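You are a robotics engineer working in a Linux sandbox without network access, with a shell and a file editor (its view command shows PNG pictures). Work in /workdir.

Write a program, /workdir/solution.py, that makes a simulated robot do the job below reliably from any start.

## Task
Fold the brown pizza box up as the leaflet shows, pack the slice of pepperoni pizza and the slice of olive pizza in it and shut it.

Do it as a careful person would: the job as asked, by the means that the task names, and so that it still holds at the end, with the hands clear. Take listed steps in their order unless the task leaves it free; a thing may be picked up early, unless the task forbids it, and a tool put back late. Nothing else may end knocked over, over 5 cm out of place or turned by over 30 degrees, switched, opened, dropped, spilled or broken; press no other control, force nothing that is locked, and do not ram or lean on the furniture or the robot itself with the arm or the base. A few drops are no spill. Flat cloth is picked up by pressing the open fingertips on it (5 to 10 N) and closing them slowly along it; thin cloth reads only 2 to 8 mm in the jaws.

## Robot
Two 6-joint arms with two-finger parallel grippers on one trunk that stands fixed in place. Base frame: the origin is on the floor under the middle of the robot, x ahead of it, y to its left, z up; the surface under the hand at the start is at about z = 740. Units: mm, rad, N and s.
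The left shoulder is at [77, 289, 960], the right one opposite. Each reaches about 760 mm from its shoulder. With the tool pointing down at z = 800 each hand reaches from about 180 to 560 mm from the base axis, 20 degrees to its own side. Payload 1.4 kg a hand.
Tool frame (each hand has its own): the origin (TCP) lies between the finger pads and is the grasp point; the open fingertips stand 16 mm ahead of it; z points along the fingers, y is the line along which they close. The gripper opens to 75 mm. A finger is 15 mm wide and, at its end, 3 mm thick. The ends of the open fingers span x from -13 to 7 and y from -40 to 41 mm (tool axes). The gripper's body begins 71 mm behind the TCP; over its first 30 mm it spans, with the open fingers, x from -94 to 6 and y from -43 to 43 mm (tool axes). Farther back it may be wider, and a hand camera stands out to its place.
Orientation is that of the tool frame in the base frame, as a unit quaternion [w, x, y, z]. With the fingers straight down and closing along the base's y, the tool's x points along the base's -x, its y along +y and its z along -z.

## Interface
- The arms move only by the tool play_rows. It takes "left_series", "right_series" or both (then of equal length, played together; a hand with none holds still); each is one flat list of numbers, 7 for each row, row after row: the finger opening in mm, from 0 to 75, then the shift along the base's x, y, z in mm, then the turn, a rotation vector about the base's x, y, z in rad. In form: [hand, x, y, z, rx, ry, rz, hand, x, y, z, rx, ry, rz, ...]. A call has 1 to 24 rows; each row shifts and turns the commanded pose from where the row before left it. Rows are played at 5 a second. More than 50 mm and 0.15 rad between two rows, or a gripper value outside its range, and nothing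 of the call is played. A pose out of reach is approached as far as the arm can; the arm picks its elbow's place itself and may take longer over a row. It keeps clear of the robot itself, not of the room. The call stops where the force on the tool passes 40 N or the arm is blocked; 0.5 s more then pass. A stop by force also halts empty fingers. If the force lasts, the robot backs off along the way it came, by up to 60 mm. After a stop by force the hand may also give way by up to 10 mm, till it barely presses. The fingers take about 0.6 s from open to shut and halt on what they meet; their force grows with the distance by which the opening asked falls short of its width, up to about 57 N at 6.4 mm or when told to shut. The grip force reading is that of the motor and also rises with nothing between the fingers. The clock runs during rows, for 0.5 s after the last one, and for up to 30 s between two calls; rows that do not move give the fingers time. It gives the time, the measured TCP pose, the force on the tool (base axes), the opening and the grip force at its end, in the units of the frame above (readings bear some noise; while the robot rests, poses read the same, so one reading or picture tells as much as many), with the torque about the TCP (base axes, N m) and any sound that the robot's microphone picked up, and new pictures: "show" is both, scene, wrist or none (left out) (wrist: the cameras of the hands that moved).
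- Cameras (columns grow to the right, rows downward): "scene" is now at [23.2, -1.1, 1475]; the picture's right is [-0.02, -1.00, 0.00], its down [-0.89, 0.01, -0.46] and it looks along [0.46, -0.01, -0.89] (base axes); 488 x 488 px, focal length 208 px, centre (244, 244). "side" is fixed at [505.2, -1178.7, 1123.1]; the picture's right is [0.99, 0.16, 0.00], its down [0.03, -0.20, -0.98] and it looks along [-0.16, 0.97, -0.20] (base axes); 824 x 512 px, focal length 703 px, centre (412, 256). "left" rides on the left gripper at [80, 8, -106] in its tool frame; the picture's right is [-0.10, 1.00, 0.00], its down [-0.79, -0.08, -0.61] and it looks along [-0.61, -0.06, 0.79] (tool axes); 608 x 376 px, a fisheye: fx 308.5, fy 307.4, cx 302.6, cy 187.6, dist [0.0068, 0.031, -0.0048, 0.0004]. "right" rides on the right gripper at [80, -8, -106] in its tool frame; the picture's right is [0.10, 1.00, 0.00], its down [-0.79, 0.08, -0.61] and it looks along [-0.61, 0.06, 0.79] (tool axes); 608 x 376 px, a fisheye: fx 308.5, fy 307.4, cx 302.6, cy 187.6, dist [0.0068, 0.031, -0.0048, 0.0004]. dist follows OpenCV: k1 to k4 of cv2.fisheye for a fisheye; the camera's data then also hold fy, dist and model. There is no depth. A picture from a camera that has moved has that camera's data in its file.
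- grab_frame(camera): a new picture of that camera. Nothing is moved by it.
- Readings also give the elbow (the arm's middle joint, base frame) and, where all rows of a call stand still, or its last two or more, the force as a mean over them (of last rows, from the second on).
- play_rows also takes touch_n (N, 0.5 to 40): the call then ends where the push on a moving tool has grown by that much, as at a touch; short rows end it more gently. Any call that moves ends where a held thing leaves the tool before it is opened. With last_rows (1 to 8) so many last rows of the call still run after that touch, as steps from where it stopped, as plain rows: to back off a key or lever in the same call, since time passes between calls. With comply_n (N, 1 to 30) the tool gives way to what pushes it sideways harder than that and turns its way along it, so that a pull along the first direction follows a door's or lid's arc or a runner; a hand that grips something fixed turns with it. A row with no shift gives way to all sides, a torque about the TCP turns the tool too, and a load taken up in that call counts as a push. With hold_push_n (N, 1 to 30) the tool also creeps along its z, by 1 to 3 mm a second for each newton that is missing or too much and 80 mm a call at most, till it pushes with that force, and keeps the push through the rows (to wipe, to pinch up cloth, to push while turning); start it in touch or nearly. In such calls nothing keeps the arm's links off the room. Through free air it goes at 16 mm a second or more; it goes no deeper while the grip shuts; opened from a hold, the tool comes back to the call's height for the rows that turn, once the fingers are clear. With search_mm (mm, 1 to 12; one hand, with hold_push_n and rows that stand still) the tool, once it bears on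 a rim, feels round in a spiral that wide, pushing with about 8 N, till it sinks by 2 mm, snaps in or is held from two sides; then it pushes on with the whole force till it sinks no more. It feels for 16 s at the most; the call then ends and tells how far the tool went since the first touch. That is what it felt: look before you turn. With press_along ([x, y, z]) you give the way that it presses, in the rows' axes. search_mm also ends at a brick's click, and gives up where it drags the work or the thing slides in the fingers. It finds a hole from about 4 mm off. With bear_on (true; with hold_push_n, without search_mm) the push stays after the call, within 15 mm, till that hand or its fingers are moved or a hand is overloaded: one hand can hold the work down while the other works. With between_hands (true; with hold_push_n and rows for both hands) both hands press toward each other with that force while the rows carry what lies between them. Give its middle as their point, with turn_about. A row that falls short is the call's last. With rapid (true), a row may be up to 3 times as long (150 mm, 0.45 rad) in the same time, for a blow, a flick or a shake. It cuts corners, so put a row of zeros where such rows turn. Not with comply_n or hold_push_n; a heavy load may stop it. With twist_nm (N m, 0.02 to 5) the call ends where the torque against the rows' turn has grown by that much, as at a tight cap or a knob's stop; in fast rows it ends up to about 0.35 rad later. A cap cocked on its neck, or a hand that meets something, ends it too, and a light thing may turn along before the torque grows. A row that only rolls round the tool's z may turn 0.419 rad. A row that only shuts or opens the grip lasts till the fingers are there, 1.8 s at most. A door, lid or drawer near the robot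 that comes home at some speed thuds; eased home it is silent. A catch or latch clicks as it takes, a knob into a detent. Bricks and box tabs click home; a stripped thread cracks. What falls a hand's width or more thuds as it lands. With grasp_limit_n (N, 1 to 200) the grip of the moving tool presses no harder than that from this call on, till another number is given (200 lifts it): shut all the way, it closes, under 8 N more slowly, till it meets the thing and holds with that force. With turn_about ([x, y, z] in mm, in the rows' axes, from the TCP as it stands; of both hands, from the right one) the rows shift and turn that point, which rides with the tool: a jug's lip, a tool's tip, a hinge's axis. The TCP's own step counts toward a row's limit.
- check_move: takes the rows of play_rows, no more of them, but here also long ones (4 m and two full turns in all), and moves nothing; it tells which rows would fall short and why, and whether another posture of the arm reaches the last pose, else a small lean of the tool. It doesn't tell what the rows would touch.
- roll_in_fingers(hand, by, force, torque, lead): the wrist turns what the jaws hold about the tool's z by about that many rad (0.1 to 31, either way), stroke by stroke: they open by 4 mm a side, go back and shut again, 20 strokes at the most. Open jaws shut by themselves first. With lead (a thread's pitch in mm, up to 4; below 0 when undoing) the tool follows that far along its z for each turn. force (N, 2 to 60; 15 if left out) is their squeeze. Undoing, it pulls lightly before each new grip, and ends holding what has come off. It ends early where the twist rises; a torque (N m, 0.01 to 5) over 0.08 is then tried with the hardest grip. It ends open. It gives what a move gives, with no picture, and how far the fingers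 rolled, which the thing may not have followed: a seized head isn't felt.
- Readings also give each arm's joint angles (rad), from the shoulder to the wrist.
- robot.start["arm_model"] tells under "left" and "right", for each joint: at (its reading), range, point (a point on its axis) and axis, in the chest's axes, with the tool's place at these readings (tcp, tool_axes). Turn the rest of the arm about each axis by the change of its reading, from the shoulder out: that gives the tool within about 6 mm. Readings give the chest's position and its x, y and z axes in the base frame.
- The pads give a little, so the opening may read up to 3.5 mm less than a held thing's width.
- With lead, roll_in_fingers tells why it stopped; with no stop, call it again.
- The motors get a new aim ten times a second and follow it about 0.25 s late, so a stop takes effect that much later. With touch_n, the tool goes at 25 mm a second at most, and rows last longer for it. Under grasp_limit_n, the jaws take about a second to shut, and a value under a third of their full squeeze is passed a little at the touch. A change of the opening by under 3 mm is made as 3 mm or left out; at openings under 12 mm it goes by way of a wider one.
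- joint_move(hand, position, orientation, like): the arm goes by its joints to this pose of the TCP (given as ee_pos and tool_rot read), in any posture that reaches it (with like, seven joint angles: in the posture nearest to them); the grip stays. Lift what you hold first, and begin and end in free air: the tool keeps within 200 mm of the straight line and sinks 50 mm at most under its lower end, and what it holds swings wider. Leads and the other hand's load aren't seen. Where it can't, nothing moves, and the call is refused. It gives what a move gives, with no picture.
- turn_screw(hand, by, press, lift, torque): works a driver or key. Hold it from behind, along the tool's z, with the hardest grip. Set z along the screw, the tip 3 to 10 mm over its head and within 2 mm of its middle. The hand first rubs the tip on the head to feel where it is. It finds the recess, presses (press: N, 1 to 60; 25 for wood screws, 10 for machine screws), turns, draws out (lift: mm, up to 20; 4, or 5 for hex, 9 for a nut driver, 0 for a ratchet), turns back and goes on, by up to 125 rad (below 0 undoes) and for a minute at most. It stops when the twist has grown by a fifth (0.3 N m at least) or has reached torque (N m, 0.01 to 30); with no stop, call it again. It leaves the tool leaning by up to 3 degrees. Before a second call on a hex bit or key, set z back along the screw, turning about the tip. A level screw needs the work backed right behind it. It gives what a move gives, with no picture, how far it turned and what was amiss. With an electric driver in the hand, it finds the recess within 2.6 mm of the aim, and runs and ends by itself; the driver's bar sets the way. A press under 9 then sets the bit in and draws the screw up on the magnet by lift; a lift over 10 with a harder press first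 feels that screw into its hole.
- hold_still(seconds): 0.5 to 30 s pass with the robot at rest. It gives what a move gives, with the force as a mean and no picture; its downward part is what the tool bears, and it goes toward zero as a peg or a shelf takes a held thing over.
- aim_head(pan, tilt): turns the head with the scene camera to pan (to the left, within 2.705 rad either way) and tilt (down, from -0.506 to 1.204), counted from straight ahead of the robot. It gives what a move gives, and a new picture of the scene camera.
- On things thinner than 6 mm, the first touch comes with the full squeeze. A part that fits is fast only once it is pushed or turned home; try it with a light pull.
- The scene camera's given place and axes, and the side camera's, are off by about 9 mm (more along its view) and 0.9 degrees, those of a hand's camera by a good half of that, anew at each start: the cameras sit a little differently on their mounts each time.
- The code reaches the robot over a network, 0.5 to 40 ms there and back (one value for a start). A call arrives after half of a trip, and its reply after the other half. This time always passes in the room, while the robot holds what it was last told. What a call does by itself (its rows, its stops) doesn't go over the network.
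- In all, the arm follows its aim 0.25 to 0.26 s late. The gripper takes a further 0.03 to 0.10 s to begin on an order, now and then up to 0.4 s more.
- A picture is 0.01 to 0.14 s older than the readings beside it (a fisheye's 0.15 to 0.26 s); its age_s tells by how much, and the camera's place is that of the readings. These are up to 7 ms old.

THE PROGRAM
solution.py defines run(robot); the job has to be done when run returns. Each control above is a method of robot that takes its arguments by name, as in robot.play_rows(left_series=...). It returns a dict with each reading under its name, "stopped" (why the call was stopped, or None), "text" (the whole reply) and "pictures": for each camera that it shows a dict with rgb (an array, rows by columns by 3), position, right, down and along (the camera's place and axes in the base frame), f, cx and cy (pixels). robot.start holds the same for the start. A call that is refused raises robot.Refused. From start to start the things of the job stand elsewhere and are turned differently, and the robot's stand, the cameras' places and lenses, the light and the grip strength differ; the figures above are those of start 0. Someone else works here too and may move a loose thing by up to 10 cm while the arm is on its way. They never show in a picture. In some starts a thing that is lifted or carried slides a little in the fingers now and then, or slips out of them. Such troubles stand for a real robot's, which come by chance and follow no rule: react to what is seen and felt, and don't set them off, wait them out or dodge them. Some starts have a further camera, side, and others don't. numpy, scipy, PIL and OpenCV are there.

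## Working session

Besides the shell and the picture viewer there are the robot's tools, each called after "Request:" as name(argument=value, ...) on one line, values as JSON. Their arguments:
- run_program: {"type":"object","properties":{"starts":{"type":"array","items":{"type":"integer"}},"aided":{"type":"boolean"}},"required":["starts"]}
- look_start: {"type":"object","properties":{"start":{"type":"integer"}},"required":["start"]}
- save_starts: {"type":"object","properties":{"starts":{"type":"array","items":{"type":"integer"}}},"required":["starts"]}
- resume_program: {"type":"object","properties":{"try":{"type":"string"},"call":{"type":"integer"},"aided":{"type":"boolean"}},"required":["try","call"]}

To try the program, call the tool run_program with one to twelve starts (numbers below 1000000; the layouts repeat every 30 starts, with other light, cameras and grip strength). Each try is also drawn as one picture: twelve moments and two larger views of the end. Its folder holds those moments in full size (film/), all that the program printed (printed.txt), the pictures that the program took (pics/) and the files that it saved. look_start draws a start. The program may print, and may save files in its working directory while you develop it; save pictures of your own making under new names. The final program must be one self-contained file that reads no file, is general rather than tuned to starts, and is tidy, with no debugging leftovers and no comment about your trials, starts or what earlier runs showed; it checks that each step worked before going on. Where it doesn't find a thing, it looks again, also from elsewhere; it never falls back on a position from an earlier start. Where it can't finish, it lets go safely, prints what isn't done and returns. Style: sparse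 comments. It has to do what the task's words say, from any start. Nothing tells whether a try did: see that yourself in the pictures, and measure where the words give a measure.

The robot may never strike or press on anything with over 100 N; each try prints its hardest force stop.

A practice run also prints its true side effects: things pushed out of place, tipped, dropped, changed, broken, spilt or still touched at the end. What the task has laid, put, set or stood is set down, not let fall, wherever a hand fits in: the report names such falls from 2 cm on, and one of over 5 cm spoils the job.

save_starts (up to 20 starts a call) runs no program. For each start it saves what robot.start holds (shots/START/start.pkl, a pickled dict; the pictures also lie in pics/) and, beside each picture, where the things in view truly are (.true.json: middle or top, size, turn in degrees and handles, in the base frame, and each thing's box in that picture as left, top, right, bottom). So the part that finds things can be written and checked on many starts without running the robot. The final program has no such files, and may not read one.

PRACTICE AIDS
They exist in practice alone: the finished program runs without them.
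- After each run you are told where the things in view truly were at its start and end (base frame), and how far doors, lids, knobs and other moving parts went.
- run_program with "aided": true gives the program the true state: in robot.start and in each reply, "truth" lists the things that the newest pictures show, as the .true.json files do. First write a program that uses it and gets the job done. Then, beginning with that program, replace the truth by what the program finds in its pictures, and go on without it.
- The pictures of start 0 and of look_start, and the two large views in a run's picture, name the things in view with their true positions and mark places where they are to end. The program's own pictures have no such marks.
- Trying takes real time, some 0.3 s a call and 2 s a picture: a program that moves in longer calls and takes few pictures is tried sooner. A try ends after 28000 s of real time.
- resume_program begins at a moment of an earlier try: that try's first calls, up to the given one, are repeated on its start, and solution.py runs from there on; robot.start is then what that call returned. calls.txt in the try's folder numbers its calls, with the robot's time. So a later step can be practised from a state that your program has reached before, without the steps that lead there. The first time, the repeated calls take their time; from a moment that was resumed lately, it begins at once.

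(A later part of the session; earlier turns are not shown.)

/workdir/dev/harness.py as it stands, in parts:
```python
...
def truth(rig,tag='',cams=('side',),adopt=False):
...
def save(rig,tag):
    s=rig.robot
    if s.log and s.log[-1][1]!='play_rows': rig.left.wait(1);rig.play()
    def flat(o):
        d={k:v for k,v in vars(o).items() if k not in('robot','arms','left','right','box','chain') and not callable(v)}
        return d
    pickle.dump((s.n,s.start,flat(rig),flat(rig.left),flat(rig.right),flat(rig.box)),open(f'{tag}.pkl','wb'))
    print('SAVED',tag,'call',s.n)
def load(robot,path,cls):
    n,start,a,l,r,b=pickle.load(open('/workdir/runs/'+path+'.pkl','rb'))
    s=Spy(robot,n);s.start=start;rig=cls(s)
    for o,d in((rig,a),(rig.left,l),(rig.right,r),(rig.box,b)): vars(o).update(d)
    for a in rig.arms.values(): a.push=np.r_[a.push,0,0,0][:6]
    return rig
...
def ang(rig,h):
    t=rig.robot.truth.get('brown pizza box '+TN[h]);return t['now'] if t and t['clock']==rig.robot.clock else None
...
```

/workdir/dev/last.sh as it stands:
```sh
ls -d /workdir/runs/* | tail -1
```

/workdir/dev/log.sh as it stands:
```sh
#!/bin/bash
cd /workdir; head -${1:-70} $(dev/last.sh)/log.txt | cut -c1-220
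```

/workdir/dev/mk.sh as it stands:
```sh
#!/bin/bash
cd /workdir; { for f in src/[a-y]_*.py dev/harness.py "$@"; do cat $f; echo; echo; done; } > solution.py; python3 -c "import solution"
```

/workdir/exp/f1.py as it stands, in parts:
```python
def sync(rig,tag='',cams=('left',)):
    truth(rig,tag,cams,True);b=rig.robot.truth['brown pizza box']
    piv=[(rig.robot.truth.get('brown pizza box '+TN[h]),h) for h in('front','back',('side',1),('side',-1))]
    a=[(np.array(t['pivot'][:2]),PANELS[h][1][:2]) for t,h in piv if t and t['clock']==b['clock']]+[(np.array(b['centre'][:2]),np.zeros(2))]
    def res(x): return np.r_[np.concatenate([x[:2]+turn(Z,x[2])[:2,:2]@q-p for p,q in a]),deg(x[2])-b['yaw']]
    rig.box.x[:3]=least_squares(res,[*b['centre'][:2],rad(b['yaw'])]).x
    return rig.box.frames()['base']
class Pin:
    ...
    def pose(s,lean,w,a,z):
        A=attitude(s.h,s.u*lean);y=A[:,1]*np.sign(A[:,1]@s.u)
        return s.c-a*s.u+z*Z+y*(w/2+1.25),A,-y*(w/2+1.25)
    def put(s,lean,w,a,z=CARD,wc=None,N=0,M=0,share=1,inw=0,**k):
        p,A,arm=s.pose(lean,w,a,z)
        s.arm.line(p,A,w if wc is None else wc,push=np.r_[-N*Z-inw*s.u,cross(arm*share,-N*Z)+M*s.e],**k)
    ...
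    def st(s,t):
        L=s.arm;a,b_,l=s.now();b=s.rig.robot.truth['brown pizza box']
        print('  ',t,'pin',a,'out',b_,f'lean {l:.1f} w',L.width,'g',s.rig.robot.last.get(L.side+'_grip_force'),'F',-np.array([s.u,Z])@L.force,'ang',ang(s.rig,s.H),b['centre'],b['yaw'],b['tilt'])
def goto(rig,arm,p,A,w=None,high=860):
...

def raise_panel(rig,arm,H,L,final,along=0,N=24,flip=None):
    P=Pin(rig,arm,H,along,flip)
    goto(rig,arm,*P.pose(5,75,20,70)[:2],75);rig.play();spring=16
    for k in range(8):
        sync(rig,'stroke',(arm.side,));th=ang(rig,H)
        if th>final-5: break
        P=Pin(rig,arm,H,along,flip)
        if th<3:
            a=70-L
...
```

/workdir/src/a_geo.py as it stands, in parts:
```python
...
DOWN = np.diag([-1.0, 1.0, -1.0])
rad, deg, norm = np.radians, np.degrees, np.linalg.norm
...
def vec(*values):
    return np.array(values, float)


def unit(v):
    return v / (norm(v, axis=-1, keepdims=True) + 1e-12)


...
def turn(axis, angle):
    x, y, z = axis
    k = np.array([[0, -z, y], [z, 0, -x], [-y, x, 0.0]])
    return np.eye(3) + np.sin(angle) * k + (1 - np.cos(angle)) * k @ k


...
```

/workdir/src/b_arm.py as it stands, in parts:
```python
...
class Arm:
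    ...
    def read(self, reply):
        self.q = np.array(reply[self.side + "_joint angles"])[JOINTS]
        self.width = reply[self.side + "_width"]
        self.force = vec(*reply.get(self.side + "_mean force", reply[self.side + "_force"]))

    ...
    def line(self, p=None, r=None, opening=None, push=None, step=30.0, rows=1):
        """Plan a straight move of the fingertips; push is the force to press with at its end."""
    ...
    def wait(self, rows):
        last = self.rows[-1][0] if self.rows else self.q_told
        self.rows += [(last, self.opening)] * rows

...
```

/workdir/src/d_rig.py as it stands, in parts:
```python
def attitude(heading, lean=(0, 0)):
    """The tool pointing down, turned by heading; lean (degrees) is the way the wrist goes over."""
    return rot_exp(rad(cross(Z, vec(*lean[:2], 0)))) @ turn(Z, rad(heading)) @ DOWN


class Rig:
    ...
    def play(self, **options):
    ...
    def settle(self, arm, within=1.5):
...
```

Request:
resume_program(try="018_start22", call=79, aided=true)

```text
start 22: the program ran to its end; ended at 176 s after 19 calls; force stops 0; side effects: none; picture: runs/020_start22/film.png
truly, at the start (base frame, mm): brown pizza box middle [331.0, 124.0, 741.0], turned 3.0 degrees; slice of pepperoni pizza middle [505.0, -343.0, 761.0], turned -105.0 degrees; brown pizza box inside top [330.0, 125.0, 743.0], turned 3.0 degrees; slice of olive pizza middle [513.0, -236.0, 761.0], turned 77.0 degrees; brown pizza box front wall middle [336.0, 8.0, 741.0], turned to -0.0 degrees (shut 90.0, open 0.0); brown pizza box left side middle [220.0, 119.0, 741.0], turned to 0.0 degrees (shut 90.0, open 0.0); brown pizza box wall top middle [337.0, -19.0, 741.0], turned to -0.0 degrees (shut 90.0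, open 0.0); brown pizza box left front ear middle [225.0, 1.0, 741.0], turned to -0.0 degrees (shut 90.0, open 0.0); brown pizza box right side middle [441.0, 129.0, 741.0], turned to 0.0 degrees (shut 90.0, open 0.0); wooden serving board middle [509.0, -290.0, 746.0], turned -5.0 degrees; brown pizza box inner wall middle [338.0, -46.0, 741.0], turned to 0.0 degrees (shut 90.0, open 0.0); brown pizza box back wall middle [325.0, 239.0, 741.0], turned to -0.0 degrees (shut 90.0, open 0.0); brown pizza box right front ear middle [446.0, 11.0, 741.0], turned to -0.0 degrees (shut 90.0, open 0.0); brown pizza box left back ear middle [215.0, 234.0, 741.0], turned to 0.0 degrees (shut 90.0, open 0.0); brown pizza box right back ear middle [436.0, 244.0, 741.0], turned to 0.0 degrees (shut 90.0, open 0.0); brown pizza box lid middle [320.0, 350.0, 741.0], turned to 0.0 degrees (shut 90.0, open 0.0)
truly, at the end (base frame, mm): brown pizza box middle [354.0, 130.0, 742.0], turned -1.0 degrees; slice of pepperoni pizza middle [505.0, -343.0, 761.0], turned -105.0 degrees; brown pizza box inside top [354.0, 132.0, 743.0], turned -1.0 degrees; slice of olive pizza middle [513.0, -236.0, 761.0], turned 77.0 degrees; brown pizza box right side middle [448.0, 129.0, 765.0], turned to 72.5 degrees (shut 90.0, open 0.0); brown pizza box right front ear middle [447.0, 12.0, 764.0], turned to -1.2 degrees (shut 90.0, open 0.0); brown pizza box right back ear middle [450.0, 245.0, 764.0], turned to -1.2 degrees (shut 90.0, open 0.0); brown pizza box front wall middle [353.0, 15.0, 742.0], turned to 0.3 degrees (shut 90.0, open 0.0); brown pizza box back wall middle [355.0, 246.0, 742.0], turned to 0.0 degrees (shut 90.0, open 0.0); brown pizza box wall top middle [353.0, -13.0,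 742.0], turned to -0.1 degrees (shut 90.0, open 0.0); brown pizza box inner wall middle [352.0, -40.0, 742.0], turned to -0.0 degrees (shut 90.0, open 0.0); brown pizza box left side middle [243.0, 132.0, 742.0], turned to 0.6 degrees (shut 90.0, open 0.0); brown pizza box right lid wing middle [457.0, 359.0, 742.0], turned to 0.0 degrees (shut 90.0, open 0.0); pizza box leaflet middle [706.0, 201.0, 873.0], turned -72.0 degrees; brown pizza box left front ear middle [242.0, 14.0, 742.0], turned to 0.5 degrees (shut 90.0, open 0.0); brown pizza box left back ear middle [245.0, 247.0, 742.0], turned to 0.5 degrees (shut 90.0, open 0.0)
truly, parts that move: brown pizza box front wall turns from 90 (shut) to 0 (open) degrees: -0 at the start, -0 to 0.3 on the way, 0.3 at the end; brown pizza box left side turns from 90 (shut) to 0 (open) degrees: 0 at the start, 0 to 0.6 on the way, 0.6 at the end; brown pizza box wall top turns from 90 (shut) to 0 (open) degrees: -0 at the start, -0.1 to -0 on the way, -0.1 at the end; brown pizza box left front ear turns from 90 (shut) to 0 (open) degrees: -0 at the start, -0 to 0.5 on the way, 0.5 at the end; brown pizza box right side turns from 90 (shut) to 0 (open) degrees: 0 at the start, 0 to 135.5 on the way, 72.5 at the end; brown pizza box inner wall turns from 90 (shut) to 0 (open) degrees: 0 at the start, 0 to 0 on the way, -0 at the end; brown pizza box back wall turns from 90 (shut) to 0 (open) degrees: -0 at the start, -0 to -0 on the way, 0 at the end; brown pizza box right front ear turns from 90 (shut) to 0 (open) degrees: -0 at the start, -2.1 to -0 on the way, -1.2 at the end
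```

```bash
cd /workdir && dev/log.sh
```

```text
T 80 142s : box [296.0, 124.0, 742.0] -1.0 t0 flap? s+=48 w-?
   pinch pin [0.3 5.7] out [5.  5.8] lean -1.3 w 2.2 g 51.1 F [ -0.7 -10.4] ang 91.2 [300.0, 124.0, 741.0] 0.0 0
   moved pin [50.3  4.3] out [55.2  4.1] lean 2.1 w 2.4 g 31.4 F [ 2.3 -1. ] ang 87.2 [348.0, 128.0, 742.0] 0.0 0
T 88 150s m: box [349.0, 128.0, 742.0] 0.0 t0 flap? s+=87 w-?
   ('over', -30, 0) pin [-16.6   5.4] out [-8.7  9.3] lean -26.1 w 6.2 g 33.0 F [ -2.3 -16.3] ang 108.5 [337.0, 134.0, 741.0] -1.0 0
[-0.39, 2.0, -0.21] [ 11.1  42.2  39.1 -82.6  12.6  36.8]
   open pin [-9.4  4.3] out [52.6 11.7] lean -6.9 w 60.0 g 0.1 F [  2.7 -10.8] ang 57.7 [343.0, 130.0, 741.0] 0.0 0
   ('over', -45, 0) pin [-9.9  3.7] out [ 0.9 14.1] lean -43.9 w 12.5 g 32.1 F [  0.5 -23. ] ang 118.9 [346.0, 132.0, 741.0] 0.0 0
[-0.2, 2.39, 0.39] [  6.8  81.1  28.1  -0.2 -36.   30.5]
   open pin [-5.4  3.9] out [56.  12.3] lean -7.7 w 59.5 g 0.2 F [  2.  -10.5] ang 65.1 [351.0, 130.0, 741.0] 0.0 0
   ('over', -55, 0) pin [-7.4  3.6] out [-1.5 11.9] lean -54.8 w 7.7 g 28.3 F [  0.4 -16.2] ang 135.5 [349.0, 131.0, 741.0] -2.0 0
[0.3, 1.77, 0.43] [  0.1  66.8  16.7  59.6 -39.6  49.7]
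   open pin [-4.   4.2] out [57.9 12.8] lean -7.9 w 60.0 g 0.1 F [  2.1 -10.3] ang 72.5 [354.0, 130.0, 741.0] -1.0 0
T 97 175s e: box [354.0, 130.0, 742.0] -1.0 t0 lid? flap? s+=72 fe+=-1 be+=-1 s-=1 w-?
SAVED s call 98
```

```bash
cd /workdir && cat > exp/e13.py <<'EOF'
def run(robot):
    rig=load(robot,'018_start22/side1',Rig);rig.robot.strict=False
    arm=rig.left;H=('side',1);sync(rig)
    P=Pin(rig,arm,H,0);w=60
    P.put(0,w,12,60);P.put(0,w,12,12);rig.settle(arm)
    P.put(0,w,12,3,step=6);P.put(0,w,12,N=10,rows=2);P.put(0,3,4,wc=0,N=10,M=200,rows=8);arm.wait(2);rig.play(grasp_limit_n=30);P.st('pinch')
    P.put(0,3,-110,8,wc=0,N=0,rows=4);rig.play();P.st('moved');sync(rig,'m',('left','side'));P=Pin(rig,arm,H,0)
    P.put(0,3,4,wc=0,N=8);P.put(0,70,4,N=8,rows=8);P.put(0,70,20,15,rows=2);P.put(-10,75,42,15);rig.play();sync(rig,'m');P=Pin(rig,arm,H,0)
    a=44
    P.put(-12,75,a,3);P.put(-12,75,a,N=22,rows=3);rig.play();P.st('dn')
    for l,w in((-15,66),(-20,58),(-25,52),(-30,48),(-30,44),(-30,40),(-30,36),(-30,32),(-30,28),(-35,26),(-40,24),(-45,22),(-50,20),(-55,16),(-55,10),(-55,5)):
        P.put(l,w,a,N=22,M=300,rows=2);arm.wait(1);rig.play(grasp_limit_n=200);P.st((l,w))
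    truth(rig,'c',('left','side'))
    P.put(-20,70,a,N=15,rows=10);rig.play();P.st('open')
    P.put(-20,70,a,N=0,rows=2);P.put(0,70,a,70);rig.play();sync(rig,'e',('left','side'));save(rig,'s')
EOF
dev/mk.sh exp/f1.py exp/e13.py
```

```text
(no output)
```

Request:
resume_program(try="018_start22", call=79, aided=true)

```text
start 22: the program ran to its end; ended at 181 s after 35 calls; force stops 0; side effects: none; picture: runs/021_start22/film.png
truly, at the start (base frame, mm): brown pizza box middle [331.0, 124.0, 741.0], turned 3.0 degrees; slice of pepperoni pizza middle [505.0, -343.0, 761.0], turned -105.0 degrees; brown pizza box inside top [330.0, 125.0, 743.0], turned 3.0 degrees; slice of olive pizza middle [513.0, -236.0, 761.0], turned 77.0 degrees; brown pizza box front wall middle [336.0, 8.0, 741.0], turned to -0.0 degrees (shut 90.0, open 0.0); brown pizza box left side middle [220.0, 119.0, 741.0], turned to 0.0 degrees (shut 90.0, open 0.0); brown pizza box wall top middle [337.0, -19.0, 741.0], turned to -0.0 degrees (shut 90.0, open 0.0); brown pizza box left front ear middle [225.0, 1.0, 741.0], turned to -0.0 degrees (shut 90.0, open 0.0); brown pizza box right side middle [441.0, 129.0, 741.0], turned to 0.0 degrees (shut 90.0, open 0.0); wooden serving board middle [509.0, -290.0, 746.0], turned -5.0 degrees; brown pizza box inner wall middle [338.0, -46.0, 741.0], turned to 0.0 degrees (shut 90.0, open 0.0); brown pizza box back wall middle [325.0, 239.0, 741.0], turned to -0.0 degrees (shut 90.0, open 0.0); brown pizza box right front ear middle [446.0, 11.0, 741.0], turned to -0.0 degrees (shut 90.0, open 0.0); brown pizza box left back ear middle [215.0, 234.0, 741.0], turned to 0.0 degrees (shut 90.0, open 0.0); brown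 pizza box right back ear middle [436.0, 244.0, 741.0], turned to 0.0 degrees (shut 90.0, open 0.0); brown pizza box lid middle [320.0, 350.0, 741.0], turned to 0.0 degrees (shut 90.0, open 0.0)
truly, at the end (base frame, mm): brown pizza box middle [367.0, 122.0, 742.0], turned -3.0 degrees; slice of pepperoni pizza middle [505.0, -343.0, 761.0], turned -105.0 degrees; brown pizza box inside top [367.0, 124.0, 743.0], turned -3.0 degrees; slice of olive pizza middle [513.0, -236.0, 761.0], turned 77.0 degrees; brown pizza box right side middle [457.0, 118.0, 765.0], turned to 81.9 degrees (shut 90.0, open 0.0); brown pizza box right back ear middle [467.0, 232.0, 765.0], turned to -9.2 degrees (shut 90.0, open 0.0); brown pizza box right front ear middle [456.0, 1.0, 765.0], turned to -9.2 degrees (shut 90.0, open 0.0); brown pizza box back wall middle [373.0, 238.0, 742.0], turned to 0.0 degrees (shut 90.0, open 0.0); brown pizza box front wall middle [362.0, 6.0, 742.0], turned to 0.0 degrees (shut 90.0, open 0.0); brown pizza box wall top middle [360.0, -21.0, 742.0], turned to -0.0 degrees (shut 90.0, open 0.0); brown pizza box inner wall middle [359.0, -48.0, 742.0], turned to 0.0 degrees (shut 90.0, open 0.0); brown pizza box left side middle [257.0, 127.0, 742.0], turned to 0.1 degrees (shut 90.0, open 0.0); brown pizza box right lid wing middle [478.0, 347.0, 742.0], turned to 0.1 degrees (shut 90.0, open 0.0); brown pizza box left back ear middle [262.0, 242.0, 742.0], turned to 0.1 degrees (shut 90.0, open 0.0); pizza box leaflet middle [706.0, 201.0, 873.0], turned -72.0 degrees; brown pizza box left front ear middle [251.0, 10.0, 742.0], turned to 0.0 degrees (shut 90.0, open 0.0)
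truly, parts that move: brown pizza box front wall turns from 90 (shut) to 0 (open) degrees: -0 at the start, -0 to 0.2 on the way, 0 at the end; brown pizza box left side turns from 90 (shut) to 0 (open) degrees: 0 at the start, 0 to 0.1 on the way, 0.1 at the end; brown pizza box wall top turns from 90 (shut) to 0 (open) degrees: -0 at the start, -0 to -0 on the way, -0 at the end; brown pizza box left front ear turns from 90 (shut) to 0 (open) degrees: -0 at the start, -0 to 0.1 on the way, 0 at the end; brown pizza box right side turns from 90 (shut) to 0 (open) degrees: 0 at the start, 0 to 146.8 on the way, 81.9 at the end; brown pizza box inner wall turns from 90 (shut) to 0 (open) degrees: 0 at the start, 0 to 0 on the way, 0 at the end; brown pizza box back wall turns from 90 (shut) to 0 (open) degrees: -0 at the start, -0 to 0.1 on the way, 0 at the end; brown pizza box right front ear turns from 90 (shut) to 0 (open) degrees: -0 at the start, -27.9 to -0 on the way, -9.2 at the end
```

```bash
cd /workdir && dev/log.sh
```

```text
T 80 142s : box [296.0, 124.0, 742.0] -1.0 t0 flap? s+=48 w-?
   pinch pin [-3.1  5.4] out [1.6 5.4] lean -0.4 w 2.2 g 30.8 F [ -0.9 -10.9] ang 90.4 [298.0, 123.0, 741.0] -1.0 0
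   moved pin [100.7   3.8] out [105.6   3.6] lean 2.1 w 2.4 g 31.4 F [ 3.2 -1. ] ang 87.3 [398.0, 122.0, 742.0] 1.0 0
T 88 151s m: box [398.0, 122.0, 742.0] 1.0 t0 lid? flap? s+=87 w-?
T 90 154s m: box [385.0, 122.0, 742.0] -1.0 t0 flap? s+=48 w-?
   dn pin [-46.2   3.7] out [27.3 18.5] lean -11.4 w 72.5 g 0.2 F [ -0.3 -20. ] ang 49.7 [378.0, 123.0, 741.0] -2.0 0
   (-15, 66) pin [-43.1   4.3] out [22.9 22.5] lean -15.4 w 66.0 g 0.1 F [  0.6 -20.9] ang 54.2 [376.0, 123.0, 741.0] -2.0 0
   (-20, 58) pin [-38.2   4.4] out [17.8 26.3] lean -21.3 w 57.6 g 0.0 F [ -0.7 -19.6] ang 61.5 [373.0, 123.0, 741.0] -2.0 0
   (-25, 52) pin [-36.9   4. ] out [11. 28.] lean -26.6 w 51.1 g 0.0 F [ -0.4 -17.9] ang 70.0 [372.0, 123.0, 741.0] -2.0 0
   (-30, 48) pin [-38.1   3.1] out [ 4.8 28.8] lean -30.8 w 47.5 g 0.2 F [ -3.4 -17.3] ang 77.6 [372.0, 123.0, 741.0] -2.0 0
   (-30, 44) pin [-37.    3.4] out [ 3.1 28.1] lean -31.6 w 44.6 g 1.1 F [ -3.3 -15.1] ang 81.0 [372.0, 123.0, 741.0] -2.0 0
   (-30, 40) pin [-37.    2.7] out [-1.2 24.9] lean -31.8 w 39.6 g 0.0 F [ -4.5 -14.8] ang 87.0 [371.0, 123.0, 741.0] -2.0 0
   (-30, 36) pin [-35.9   2.6] out [-3.6 22.6] lean -31.7 w 35.5 g 0.2 F [ -3.4 -12.9] ang 91.4 [371.0, 123.0, 741.0] -3.0 0
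   (-30, 32) pin [-35.    2.7] out [-5.4 20.8] lean -31.6 w 32.2 g 0.1 F [ -5.1 -12.6] ang 95.0 [371.0, 123.0, 741.0] -3.0 0
   (-30, 28) pin [-35.6   2.1] out [-8.9 18.5] lean -31.5 w 28.8 g 0.1 F [ -4.3 -14. ] ang 98.8 [371.0, 123.0, 741.0] -3.0 0
   (-35, 26) pin [-36.5   1.9] out [-14.1  18.2] lean -35.9 w 25.2 g 0.0 F [ -6.5 -14. ] ang 107.0 [370.0, 122.0, 741.0] -3.0 0
   (-40, 24) pin [-36.6   1. ] out [-17.1  18.3] lean -41.6 w 23.5 g 0.0 F [ -2.1 -20.7] ang 113.4 [370.0, 122.0, 741.0] -3.0 0
   (-45, 22) pin [-36.5   0.4] out [-20.1  17.3] lean -46.0 w 21.1 g 0.0 F [ -4.7 -19.3] ang 119.6 [370.0, 122.0, 741.0] -3.0 0
   (-50, 20) pin [-36.7   0. ] out [-23.4  16.3] lean -50.6 w 18.5 g 0.1 F [ -6.4 -19.4] ang 126.4 [370.0, 122.0, 741.0] -3.0 0
   (-55, 16) pin [-37.   -0.1] out [-27.1  14.2] lean -55.3 w 14.9 g 0.1 F [ -8.4 -17.6] ang 134.3 [369.0, 122.0, 741.0] -3.0 0
   (-55, 10) pin [-38.7   0. ] out [-32.9   8.4] lean -55.4 w 7.7 g 3.0 F [ -6.6 -19.6] ang 143.6 [368.0, 122.0, 741.0] -3.0 0
   (-55, 5) pin [-38.1   1. ] out [-33.4   7.8] lean -55.7 w 5.8 g 6.7 F [ -5.8 -20.9] ang 146.8 [368.0, 122.0, 741.0] -3.0 0
T 109 176s c: box [368.0, 122.0, 741.0] -3.0 t0 flap? s+=147 fe+=-28 be+=-28 w-?
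   open pin [-33.5   4.1] out [33.3 31.3] lean -22.1 w 69.6 g 0.1 F [  0.6 -15.5] ang 82.0 [368.0, 122.0, 741.0] -3.0 0
T 113 180s e: box [367.0, 122.0, 742.0] -3.0 t0 lid? flap? s+=82 fe+=-9 be+=-9 w-?
SAVED s call 114
```

```bash
cd /workdir
python3 - <<'EOF'
s=open('exp/f1.py').read()
s=s[:s.index('def raise_panel')]
s+='''
def drag(rig,arm,place,at=(0,0),h=0):
    o,B=sync(rig,'drag',(arm.side,));at=vec(*at,0)
    goto(rig,arm,o+B@at+Z*15,B@attitude(h),75);arm.line(o+B@at+Z*2,step=6);arm.line(push=(0,0,-3));arm.wait(1)
    B1=turn(Z,rad(place[2]));goal=vec(*place[:2],o[2])+B1@at+Z*2;d=goal-o-B@at
    arm.line(goal,B1@attitude(h),push=unit(d)*1.2-3*Z,step=12);arm.wait(2);arm.line(push=(0,0,0));arm.line(goal+Z*70);rig.play();sync(rig,'dragged',(arm.side,))
def raise_panel(rig,arm,H,L,top,along=0,N=23,flip=None,amax=42):
    P=Pin(rig,arm,H,along,flip)
    goto(rig,arm,*P.pose(5,75,20,70)[:2],75);rig.play()
    for k in range(8):
        sync(rig,'stroke',(arm.side,));th=ang(rig,H)
        if th>.62*(top-16)-7: break
        P=Pin(rig,arm,H,along,flip);c,sn=np.cos(rad(th)),np.sin(rad(th))
        if th<3:
            a=71-L;l0=5.5
            P.put(l0,75,a,60);P.put(l0,75,a,16);rig.settle(arm)
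            P.put(l0,75,a,7,step=6);P.put(l0,75,a,5,N=N*.8,share=0,rows=3)
            for i in range(1,8): P.put(l0-i*.5,max(75-3*i,68),a-min(i,2),wc=75-3*i,N=N*.8,share=0);arm.wait(1)
            rig.play(grasp_limit_n=9);P.st('light')
            if arm.width>56:
                w=arm.width;a=w+1-L
                P.put(0,w,a,wc=w-9,N=N,inw=2);arm.wait(3)
                for l in range(-2,-19,-2): P.put(l,w,a,wc=w-9,N=N,M=min(270,-l*25),inw=3)
                rig.play(grasp_limit_n=16);P.st('rolled')
        else:
            a=min(69-L*c,amax)
            P.put(1,75,a,60);P.put(1,75,a,14);rig.settle(arm)
            w=a+L*c;P.put(1,75,a,3,step=6);P.put(0,75,a,N=N,rows=3)
            if th<50:
                P.put(-2,w,a,wc=w-8,N=N);arm.wait(3);rig.play(grasp_limit_n=8);P.st('touch')
                a=np.clip(arm.width+.5-L*c,a-5,a+5);h=L*sn
                for t in rad(np.arange(th+5,140,5)):
                    x,z=a+L*np.cos(t),L*np.sin(t);d=np.hypot(x,z);l=deg(np.arctan2(z,x)-np.arcsin(min(1,h/d)));w=np.sqrt(d*d-h*h)
                    P.put(-l,w-1,a,wc=w-5,N=N,M=min(270,l*25),inw=3)
                    if l>31: break
                rig.play();P.st(('stuck',round(deg(t)),round(w)));t0=deg(t)
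            else: t0=th+10;l=0
            if t0-l>36:
                for t in rad(np.r_[np.arange(t0+8,top,8),top]):
                    x,z=a+L*np.cos(t),L*np.sin(t);l=min(33,l+8)
                    if deg(t)<90+l: w=x*np.cos(rad(l))+z*np.sin(rad(l))
                    else:
                        r=min(.65*L,a*np.sin(rad(33))/np.sin(t-rad(33)));x,z=a+r*np.cos(t)+2*np.sin(t),r*np.sin(t)-2*np.cos(t)-1.4
                        if r<19: break
                        l=deg(np.arctan2(z,x));w=np.hypot(x,z)-2
                    P.put(-l,w,a,N=N,M=270,inw=3)
                arm.wait(2);rig.play(grasp_limit_n=14);P.st(('swept',round(deg(t)),round(w)))
                P.put(-15,min(75,a+L*.55),a,N=12,rows=5)
        p,A=arm.pose(arm.q_plan);arm.line(opening=min(75,max(arm.width,arm.opening)+6),rows=1);arm.wait(1);arm.line(push=(0,0,0),rows=2);arm.line(p-A[:,2]*15+Z*10);P.put(0,arm.opening,a,75);rig.play()
'''
open('exp/f1.py','w').write(s)
EOF
cat > exp/e11.py <<'EOF'
def run(robot):
    rig=load(robot,'008_start22/cal',Rig)
    L,R=rig.left,rig.right
    R.line(vec(300,-300,900),DOWN);rig.play()
    drag(rig,L,(365,110,0))
    raise_panel(rig,L,('side',1),48.2,145);save(rig,'side1')
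    raise_panel(rig,L,('side',-1),48.2,145)
    sync(rig,'end',('side','left'));save(rig,'sides')
EOF
dev/mk.sh exp/f1.py exp/e11.py
```

```text
(no output)
```

Request:
resume_program(try="008_start22", call=21, aided=true)

```text
start 22: the program crashed; ended at 139 s after 62 calls; force stops 0; side effects: none; picture: runs/022_start22/film.png
truly, at the start (base frame, mm): brown pizza box middle [331.0, 124.0, 741.0], turned 3.0 degrees; slice of pepperoni pizza middle [505.0, -343.0, 761.0], turned -105.0 degrees; brown pizza box inside top [330.0, 125.0, 743.0], turned 3.0 degrees; slice of olive pizza middle [513.0, -236.0, 761.0], turned 77.0 degrees; brown pizza box front wall middle [336.0, 8.0, 741.0], turned to -0.0 degrees (shut 90.0, open 0.0); brown pizza box left side middle [220.0, 119.0, 741.0], turned to 0.0 degrees (shut 90.0, open 0.0); brown pizza box wall top middle [337.0, -19.0, 741.0], turned to -0.0 degrees (shut 90.0, open 0.0); brown pizza box left front ear middle [225.0, 1.0, 741.0], turned to -0.0 degrees (shut 90.0, open 0.0); brown pizza box right side middle [441.0, 129.0, 741.0], turned to 0.0 degrees (shut 90.0, open 0.0); wooden serving board middle [509.0, -290.0, 746.0], turned -5.0 degrees; brown pizza box inner wall middle [338.0, -46.0, 741.0], turned to 0.0 degrees (shut 90.0, open 0.0); brown pizza box back wall middle [325.0, 239.0, 741.0], turned to -0.0 degrees (shut 90.0, open 0.0); brown pizza box right front ear middle [446.0, 11.0, 741.0], turned to -0.0 degrees (shut 90.0, open 0.0); brown pizza box left back ear middle [215.0, 234.0, 741.0], turned to 0.0 degrees (shut 90.0, open 0.0); brown pizza box right back ear middle [436.0, 244.0, 741.0], turned to 0.0 degrees (shut 90.0, open 0.0); brown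 pizza box lid middle [320.0, 350.0, 741.0], turned to 0.0 degrees (shut 90.0, open 0.0)
truly, at the end (base frame, mm): brown pizza box middle [340.0, 113.0, 742.0], turned 3.0 degrees; slice of pepperoni pizza middle [505.0, -343.0, 761.0], turned -105.0 degrees; brown pizza box inside top [340.0, 115.0, 743.0], turned 3.0 degrees; slice of olive pizza middle [513.0, -236.0, 761.0], turned 77.0 degrees; brown pizza box left side middle [230.0, 107.0, 742.0], turned to 0.0 degrees (shut 90.0, open 0.0); brown pizza box left back ear middle [223.0, 222.0, 742.0], turned to 0.0 degrees (shut 90.0, open 0.0); brown pizza box left front ear middle [236.0, -10.0, 742.0], turned to 0.1 degrees (shut 90.0, open 0.0); brown pizza box back wall middle [334.0, 229.0, 742.0], turned to 0.0 degrees (shut 90.0, open 0.0); brown pizza box front wall middle [347.0, -2.0, 742.0], turned to 0.0 degrees (shut 90.0, open 0.0); brown pizza box wall top middle [348.0, -29.0, 742.0], turned to -0.0 degrees (shut 90.0, open 0.0); brown pizza box right side middle [433.0, 119.0, 765.0], turned to 73.7 degrees (shut 90.0, open 0.0); brown pizza box inner wall middle [350.0, -56.0, 742.0], turned to -0.0 degrees (shut 90.0, open 0.0); brown pizza box right back ear middle [427.0, 234.0, 764.0], turned to -0.5 degrees (shut 90.0, open 0.0); brown pizza box left lid wing middle [227.0, 337.0, 742.0], turned to 0.0 degrees (shut 90.0, open 0.0); brown pizza box right front ear middle [440.0, 1.0, 764.0], turned to -0.4 degrees (shut 90.0, open 0.0); brown pizza box lid middle [328.0, 339.0, 742.0], turned to -0.0 degrees (shut 90.0, open 0.0)
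truly, parts that move: brown pizza box front wall turns from 90 (shut) to 0 (open) degrees: -0 at the start, -0 to 0.2 on the way, 0 at the end; brown pizza box left side turns from 90 (shut) to 0 (open) degrees: 0 at the start, 0 to 0 on the way, 0 at the end; brown pizza box wall top turns from 90 (shut) to 0 (open) degrees: -0 at the start, -0 to -0 on the way, -0 at the end; brown pizza box left front ear turns from 90 (shut) to 0 (open) degrees: -0 at the start, -0 to 0.2 on the way, 0.1 at the end; brown pizza box right side turns from 90 (shut) to 0 (open) degrees: 0 at the start, -0.1 to 137.9 on the way, 73.7 at the end; brown pizza box inner wall turns from 90 (shut) to 0 (open) degrees: 0 at the start, 0 to 0 on the way, -0 at the end; brown pizza box back wall turns from 90 (shut) to 0 (open) degrees: -0 at the start, -0 to -0 on the way, 0 at the end; brown pizza box right front ear turns from 90 (shut) to 0 (open) degrees: -0 at the start, -6.1 to -0 on the way, -0.4 at the end
Traceback (most recent call last):
  File "solution.py", line 766, in run
    raise_panel(rig,L,('side',-1),48.2,145)
    ~~~~~~~~~~~^^^^^^^^^^^^^^^^^^^^^^^^^^^^
  File "solution.py", line 727, in raise_panel
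    rig.play(grasp_limit_n=9);P.st('light')
    ~~~~~~~~^^^^^^^^^^^^^^^^^
  File "solution.py", line 570, in play
    reply = self.robot.play_rows(**series, **options)
  File "solution.py", line 613, in g
    if s.strict and (r.get('stopped') or any('out of reach' in k for k in r)): raise RuntimeError('abort')
                                                                               ^^^^^^^^^^^^^^^^^^^^^^^^^^^
RuntimeError: abort
```

```bash
cd /workdir && dev/log.sh
```

```text
T 23 42s drag: box [331.0, 124.0, 741.0] 3.0 t0 s+? fe+? s-?
T 26 49s dragged: box [350.0, 114.0, 742.0] 4.0 t0 flap? w-?
T 28 53s stroke: box [350.0, 114.0, 742.0] 4.0 t0 flap? w-?
   light pin [-16.9   4.1] out [45.4  1.7] lean 2.2 w 59.8 g 7.3 F [ -2.6 -17.5] ang 1.4 [349.0, 114.0, 741.0] 4.0 0
   rolled pin [-20.    2.7] out [37.8 19.7] lean -16.4 w 57.8 g 12.6 F [ -1.9 -23.2] ang 25.8 [349.0, 114.0, 741.0] 4.0 0
T 36 68s stroke: box [349.0, 114.0, 741.0] 4.0 t0 lid? flap? s+=7 w-?
   touch pin [-24.4   3.8] out [47.4  5.8] lean -1.6 w 69.4 g 6.9 F [  0.2 -21.2] ang 8.0 [349.0, 114.0, 741.0] 4.0 0
   ('stuck', 52, 64) pin [-27.6   2.7] out [25.9 33.2] lean -29.7 w 59.0 g 0.6 F [ -2.5 -21.1] ang 46.2 [346.0, 114.0, 741.0] 4.0 0
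T 44 81s stroke: box [346.0, 114.0, 741.0] 4.0 t0 lid? flap? s+=19 w-?
   touch pin [-23.5   4.1] out [45.1  6.7] lean -2.2 w 66.2 g 9.0 F [  0.2 -21.7] ang 20.0 [346.0, 114.0, 741.0] 4.0 0
   ('stuck', 69, 57) pin [-24.4   2.1] out [21.5 32. ] lean -33.1 w 52.3 g 5.3 F [ -3.5 -20.1] ang 61.1 [344.0, 113.0, 741.0] 4.0 0
T 52 92s stroke: box [344.0, 113.0, 742.0] 4.0 t0 lid? flap? s+=26 w-?
   touch pin [-28.7   4.2] out [41.   6.4] lean -1.8 w 67.2 g 7.4 F [ -0.1 -21.2] ang 32.2 [344.0, 113.0, 741.0] 4.0 0
   ('stuck', 76, 55) pin [-30.8   2.4] out [15.2 28.6] lean -29.7 w 50.4 g 0.2 F [ -0.8 -22.7] ang 77.1 [343.0, 113.0, 741.0] 3.0 0
   ('swept', 124, 26) pin [-28.1  -0.1] out [-3.4 16.2] lean -33.4 w 27.1 g 0.1 F [ -1.8 -26. ] ang 108.1 [343.0, 113.0, 741.0] 3.0 0
T 61 106s stroke: box [340.0, 114.0, 742.0] 3.0 t0 flap? s+=53 w-?
   ('swept', 145, 24) pin [-48.3  -1.4] out [-24.7  13.1] lean -31.6 w 25.2 g 3.9 F [  1.5 -28.6] ang 137.9 [340.0, 114.0, 741.0] 3.0 0
T 68 118s stroke: box [340.0, 114.0, 742.0] 3.0 t0 flap? s+=70 w-?
   ('swept', 145, 25) pin [-48.6  -0.4] out [-24.2  14.7] lean -31.8 w 26.2 g 3.5 F [  1.5 -28.3] ang 137.6 [340.0, 113.0, 741.0] 3.0 0
T 75 130s stroke: box [340.0, 113.0, 742.0] 3.0 t0 flap? s+=74 w-?
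SAVED side1 call 76
T 78 134s stroke: box [340.0, 113.0, 742.0] 3.0 t0 flap? s+=74 w+?
  [83] left hand out of reach, approached as far as the arm can row 4 (row 4: the arm would meet the robot's body; short by 6.0 mm and 0.017 rad)
```

```bash
cd /workdir && ls src dev exp && wc -l src/* dev/* exp/*
```

```text
dev:
__pycache__
all0.png
all1.png
an1.py
an2.py
an3.py
an4.py
an5.py
an6.py
cams.py
dbg25.png
dbg26.png
geo.py
harness.py
kin.py
last.sh
lay.py
log.sh
m.png
mk.sh
mont.py
o.png
ortho.py
pnp25.pkl
pnp26.pkl
vis0.py

exp:
e1.py
e10.py
e11.py
e12.py
e13.py
e2.py
e3.py
e4.py
e5.py
e6.py
e7.py
e8.py
e9.py
f1.py
qc.py

src:
a_geo.py
b_arm.py
c_track.py
d_rig.py
     199 src/a_geo.py
     119 src/b_arm.py
     226 src/c_track.py
      40 src/d_rig.py
       0 dev/__pycache__
    8593 dev/all0.png
    8955 dev/all1.png
      12 dev/an1.py
      34 dev/an2.py
      14 dev/an3.py
       8 dev/an4.py
      28 dev/an5.py
      29 dev/an6.py
       5 dev/cams.py
   14461 dev/dbg25.png
   14664 dev/dbg26.png
      24 dev/geo.py
      75 dev/harness.py
      37 dev/kin.py
       1 dev/last.sh
      17 dev/lay.py
       2 dev/log.sh
    2160 dev/m.png
       2 dev/mk.sh
      17 dev/mont.py
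   10396 dev/o.png
      13 dev/ortho.py
       9 dev/pnp25.pkl
       8 dev/pnp26.pkl
      85 dev/vis0.py
      38 exp/e1.py
      30 exp/e10.py
       8 exp/e11.py
      12 exp/e12.py
      15 exp/e13.py
      20 exp/e2.py
      19 exp/e3.py
      19 exp/e4.py
      26 exp/e5.py
      25 exp/e6.py
      30 exp/e7.py
      30 exp/e8.py
      29 exp/e9.py
      88 exp/f1.py
      13 exp/qc.py
   60635 totalwc: dev/__pycache__: Is a directory
```

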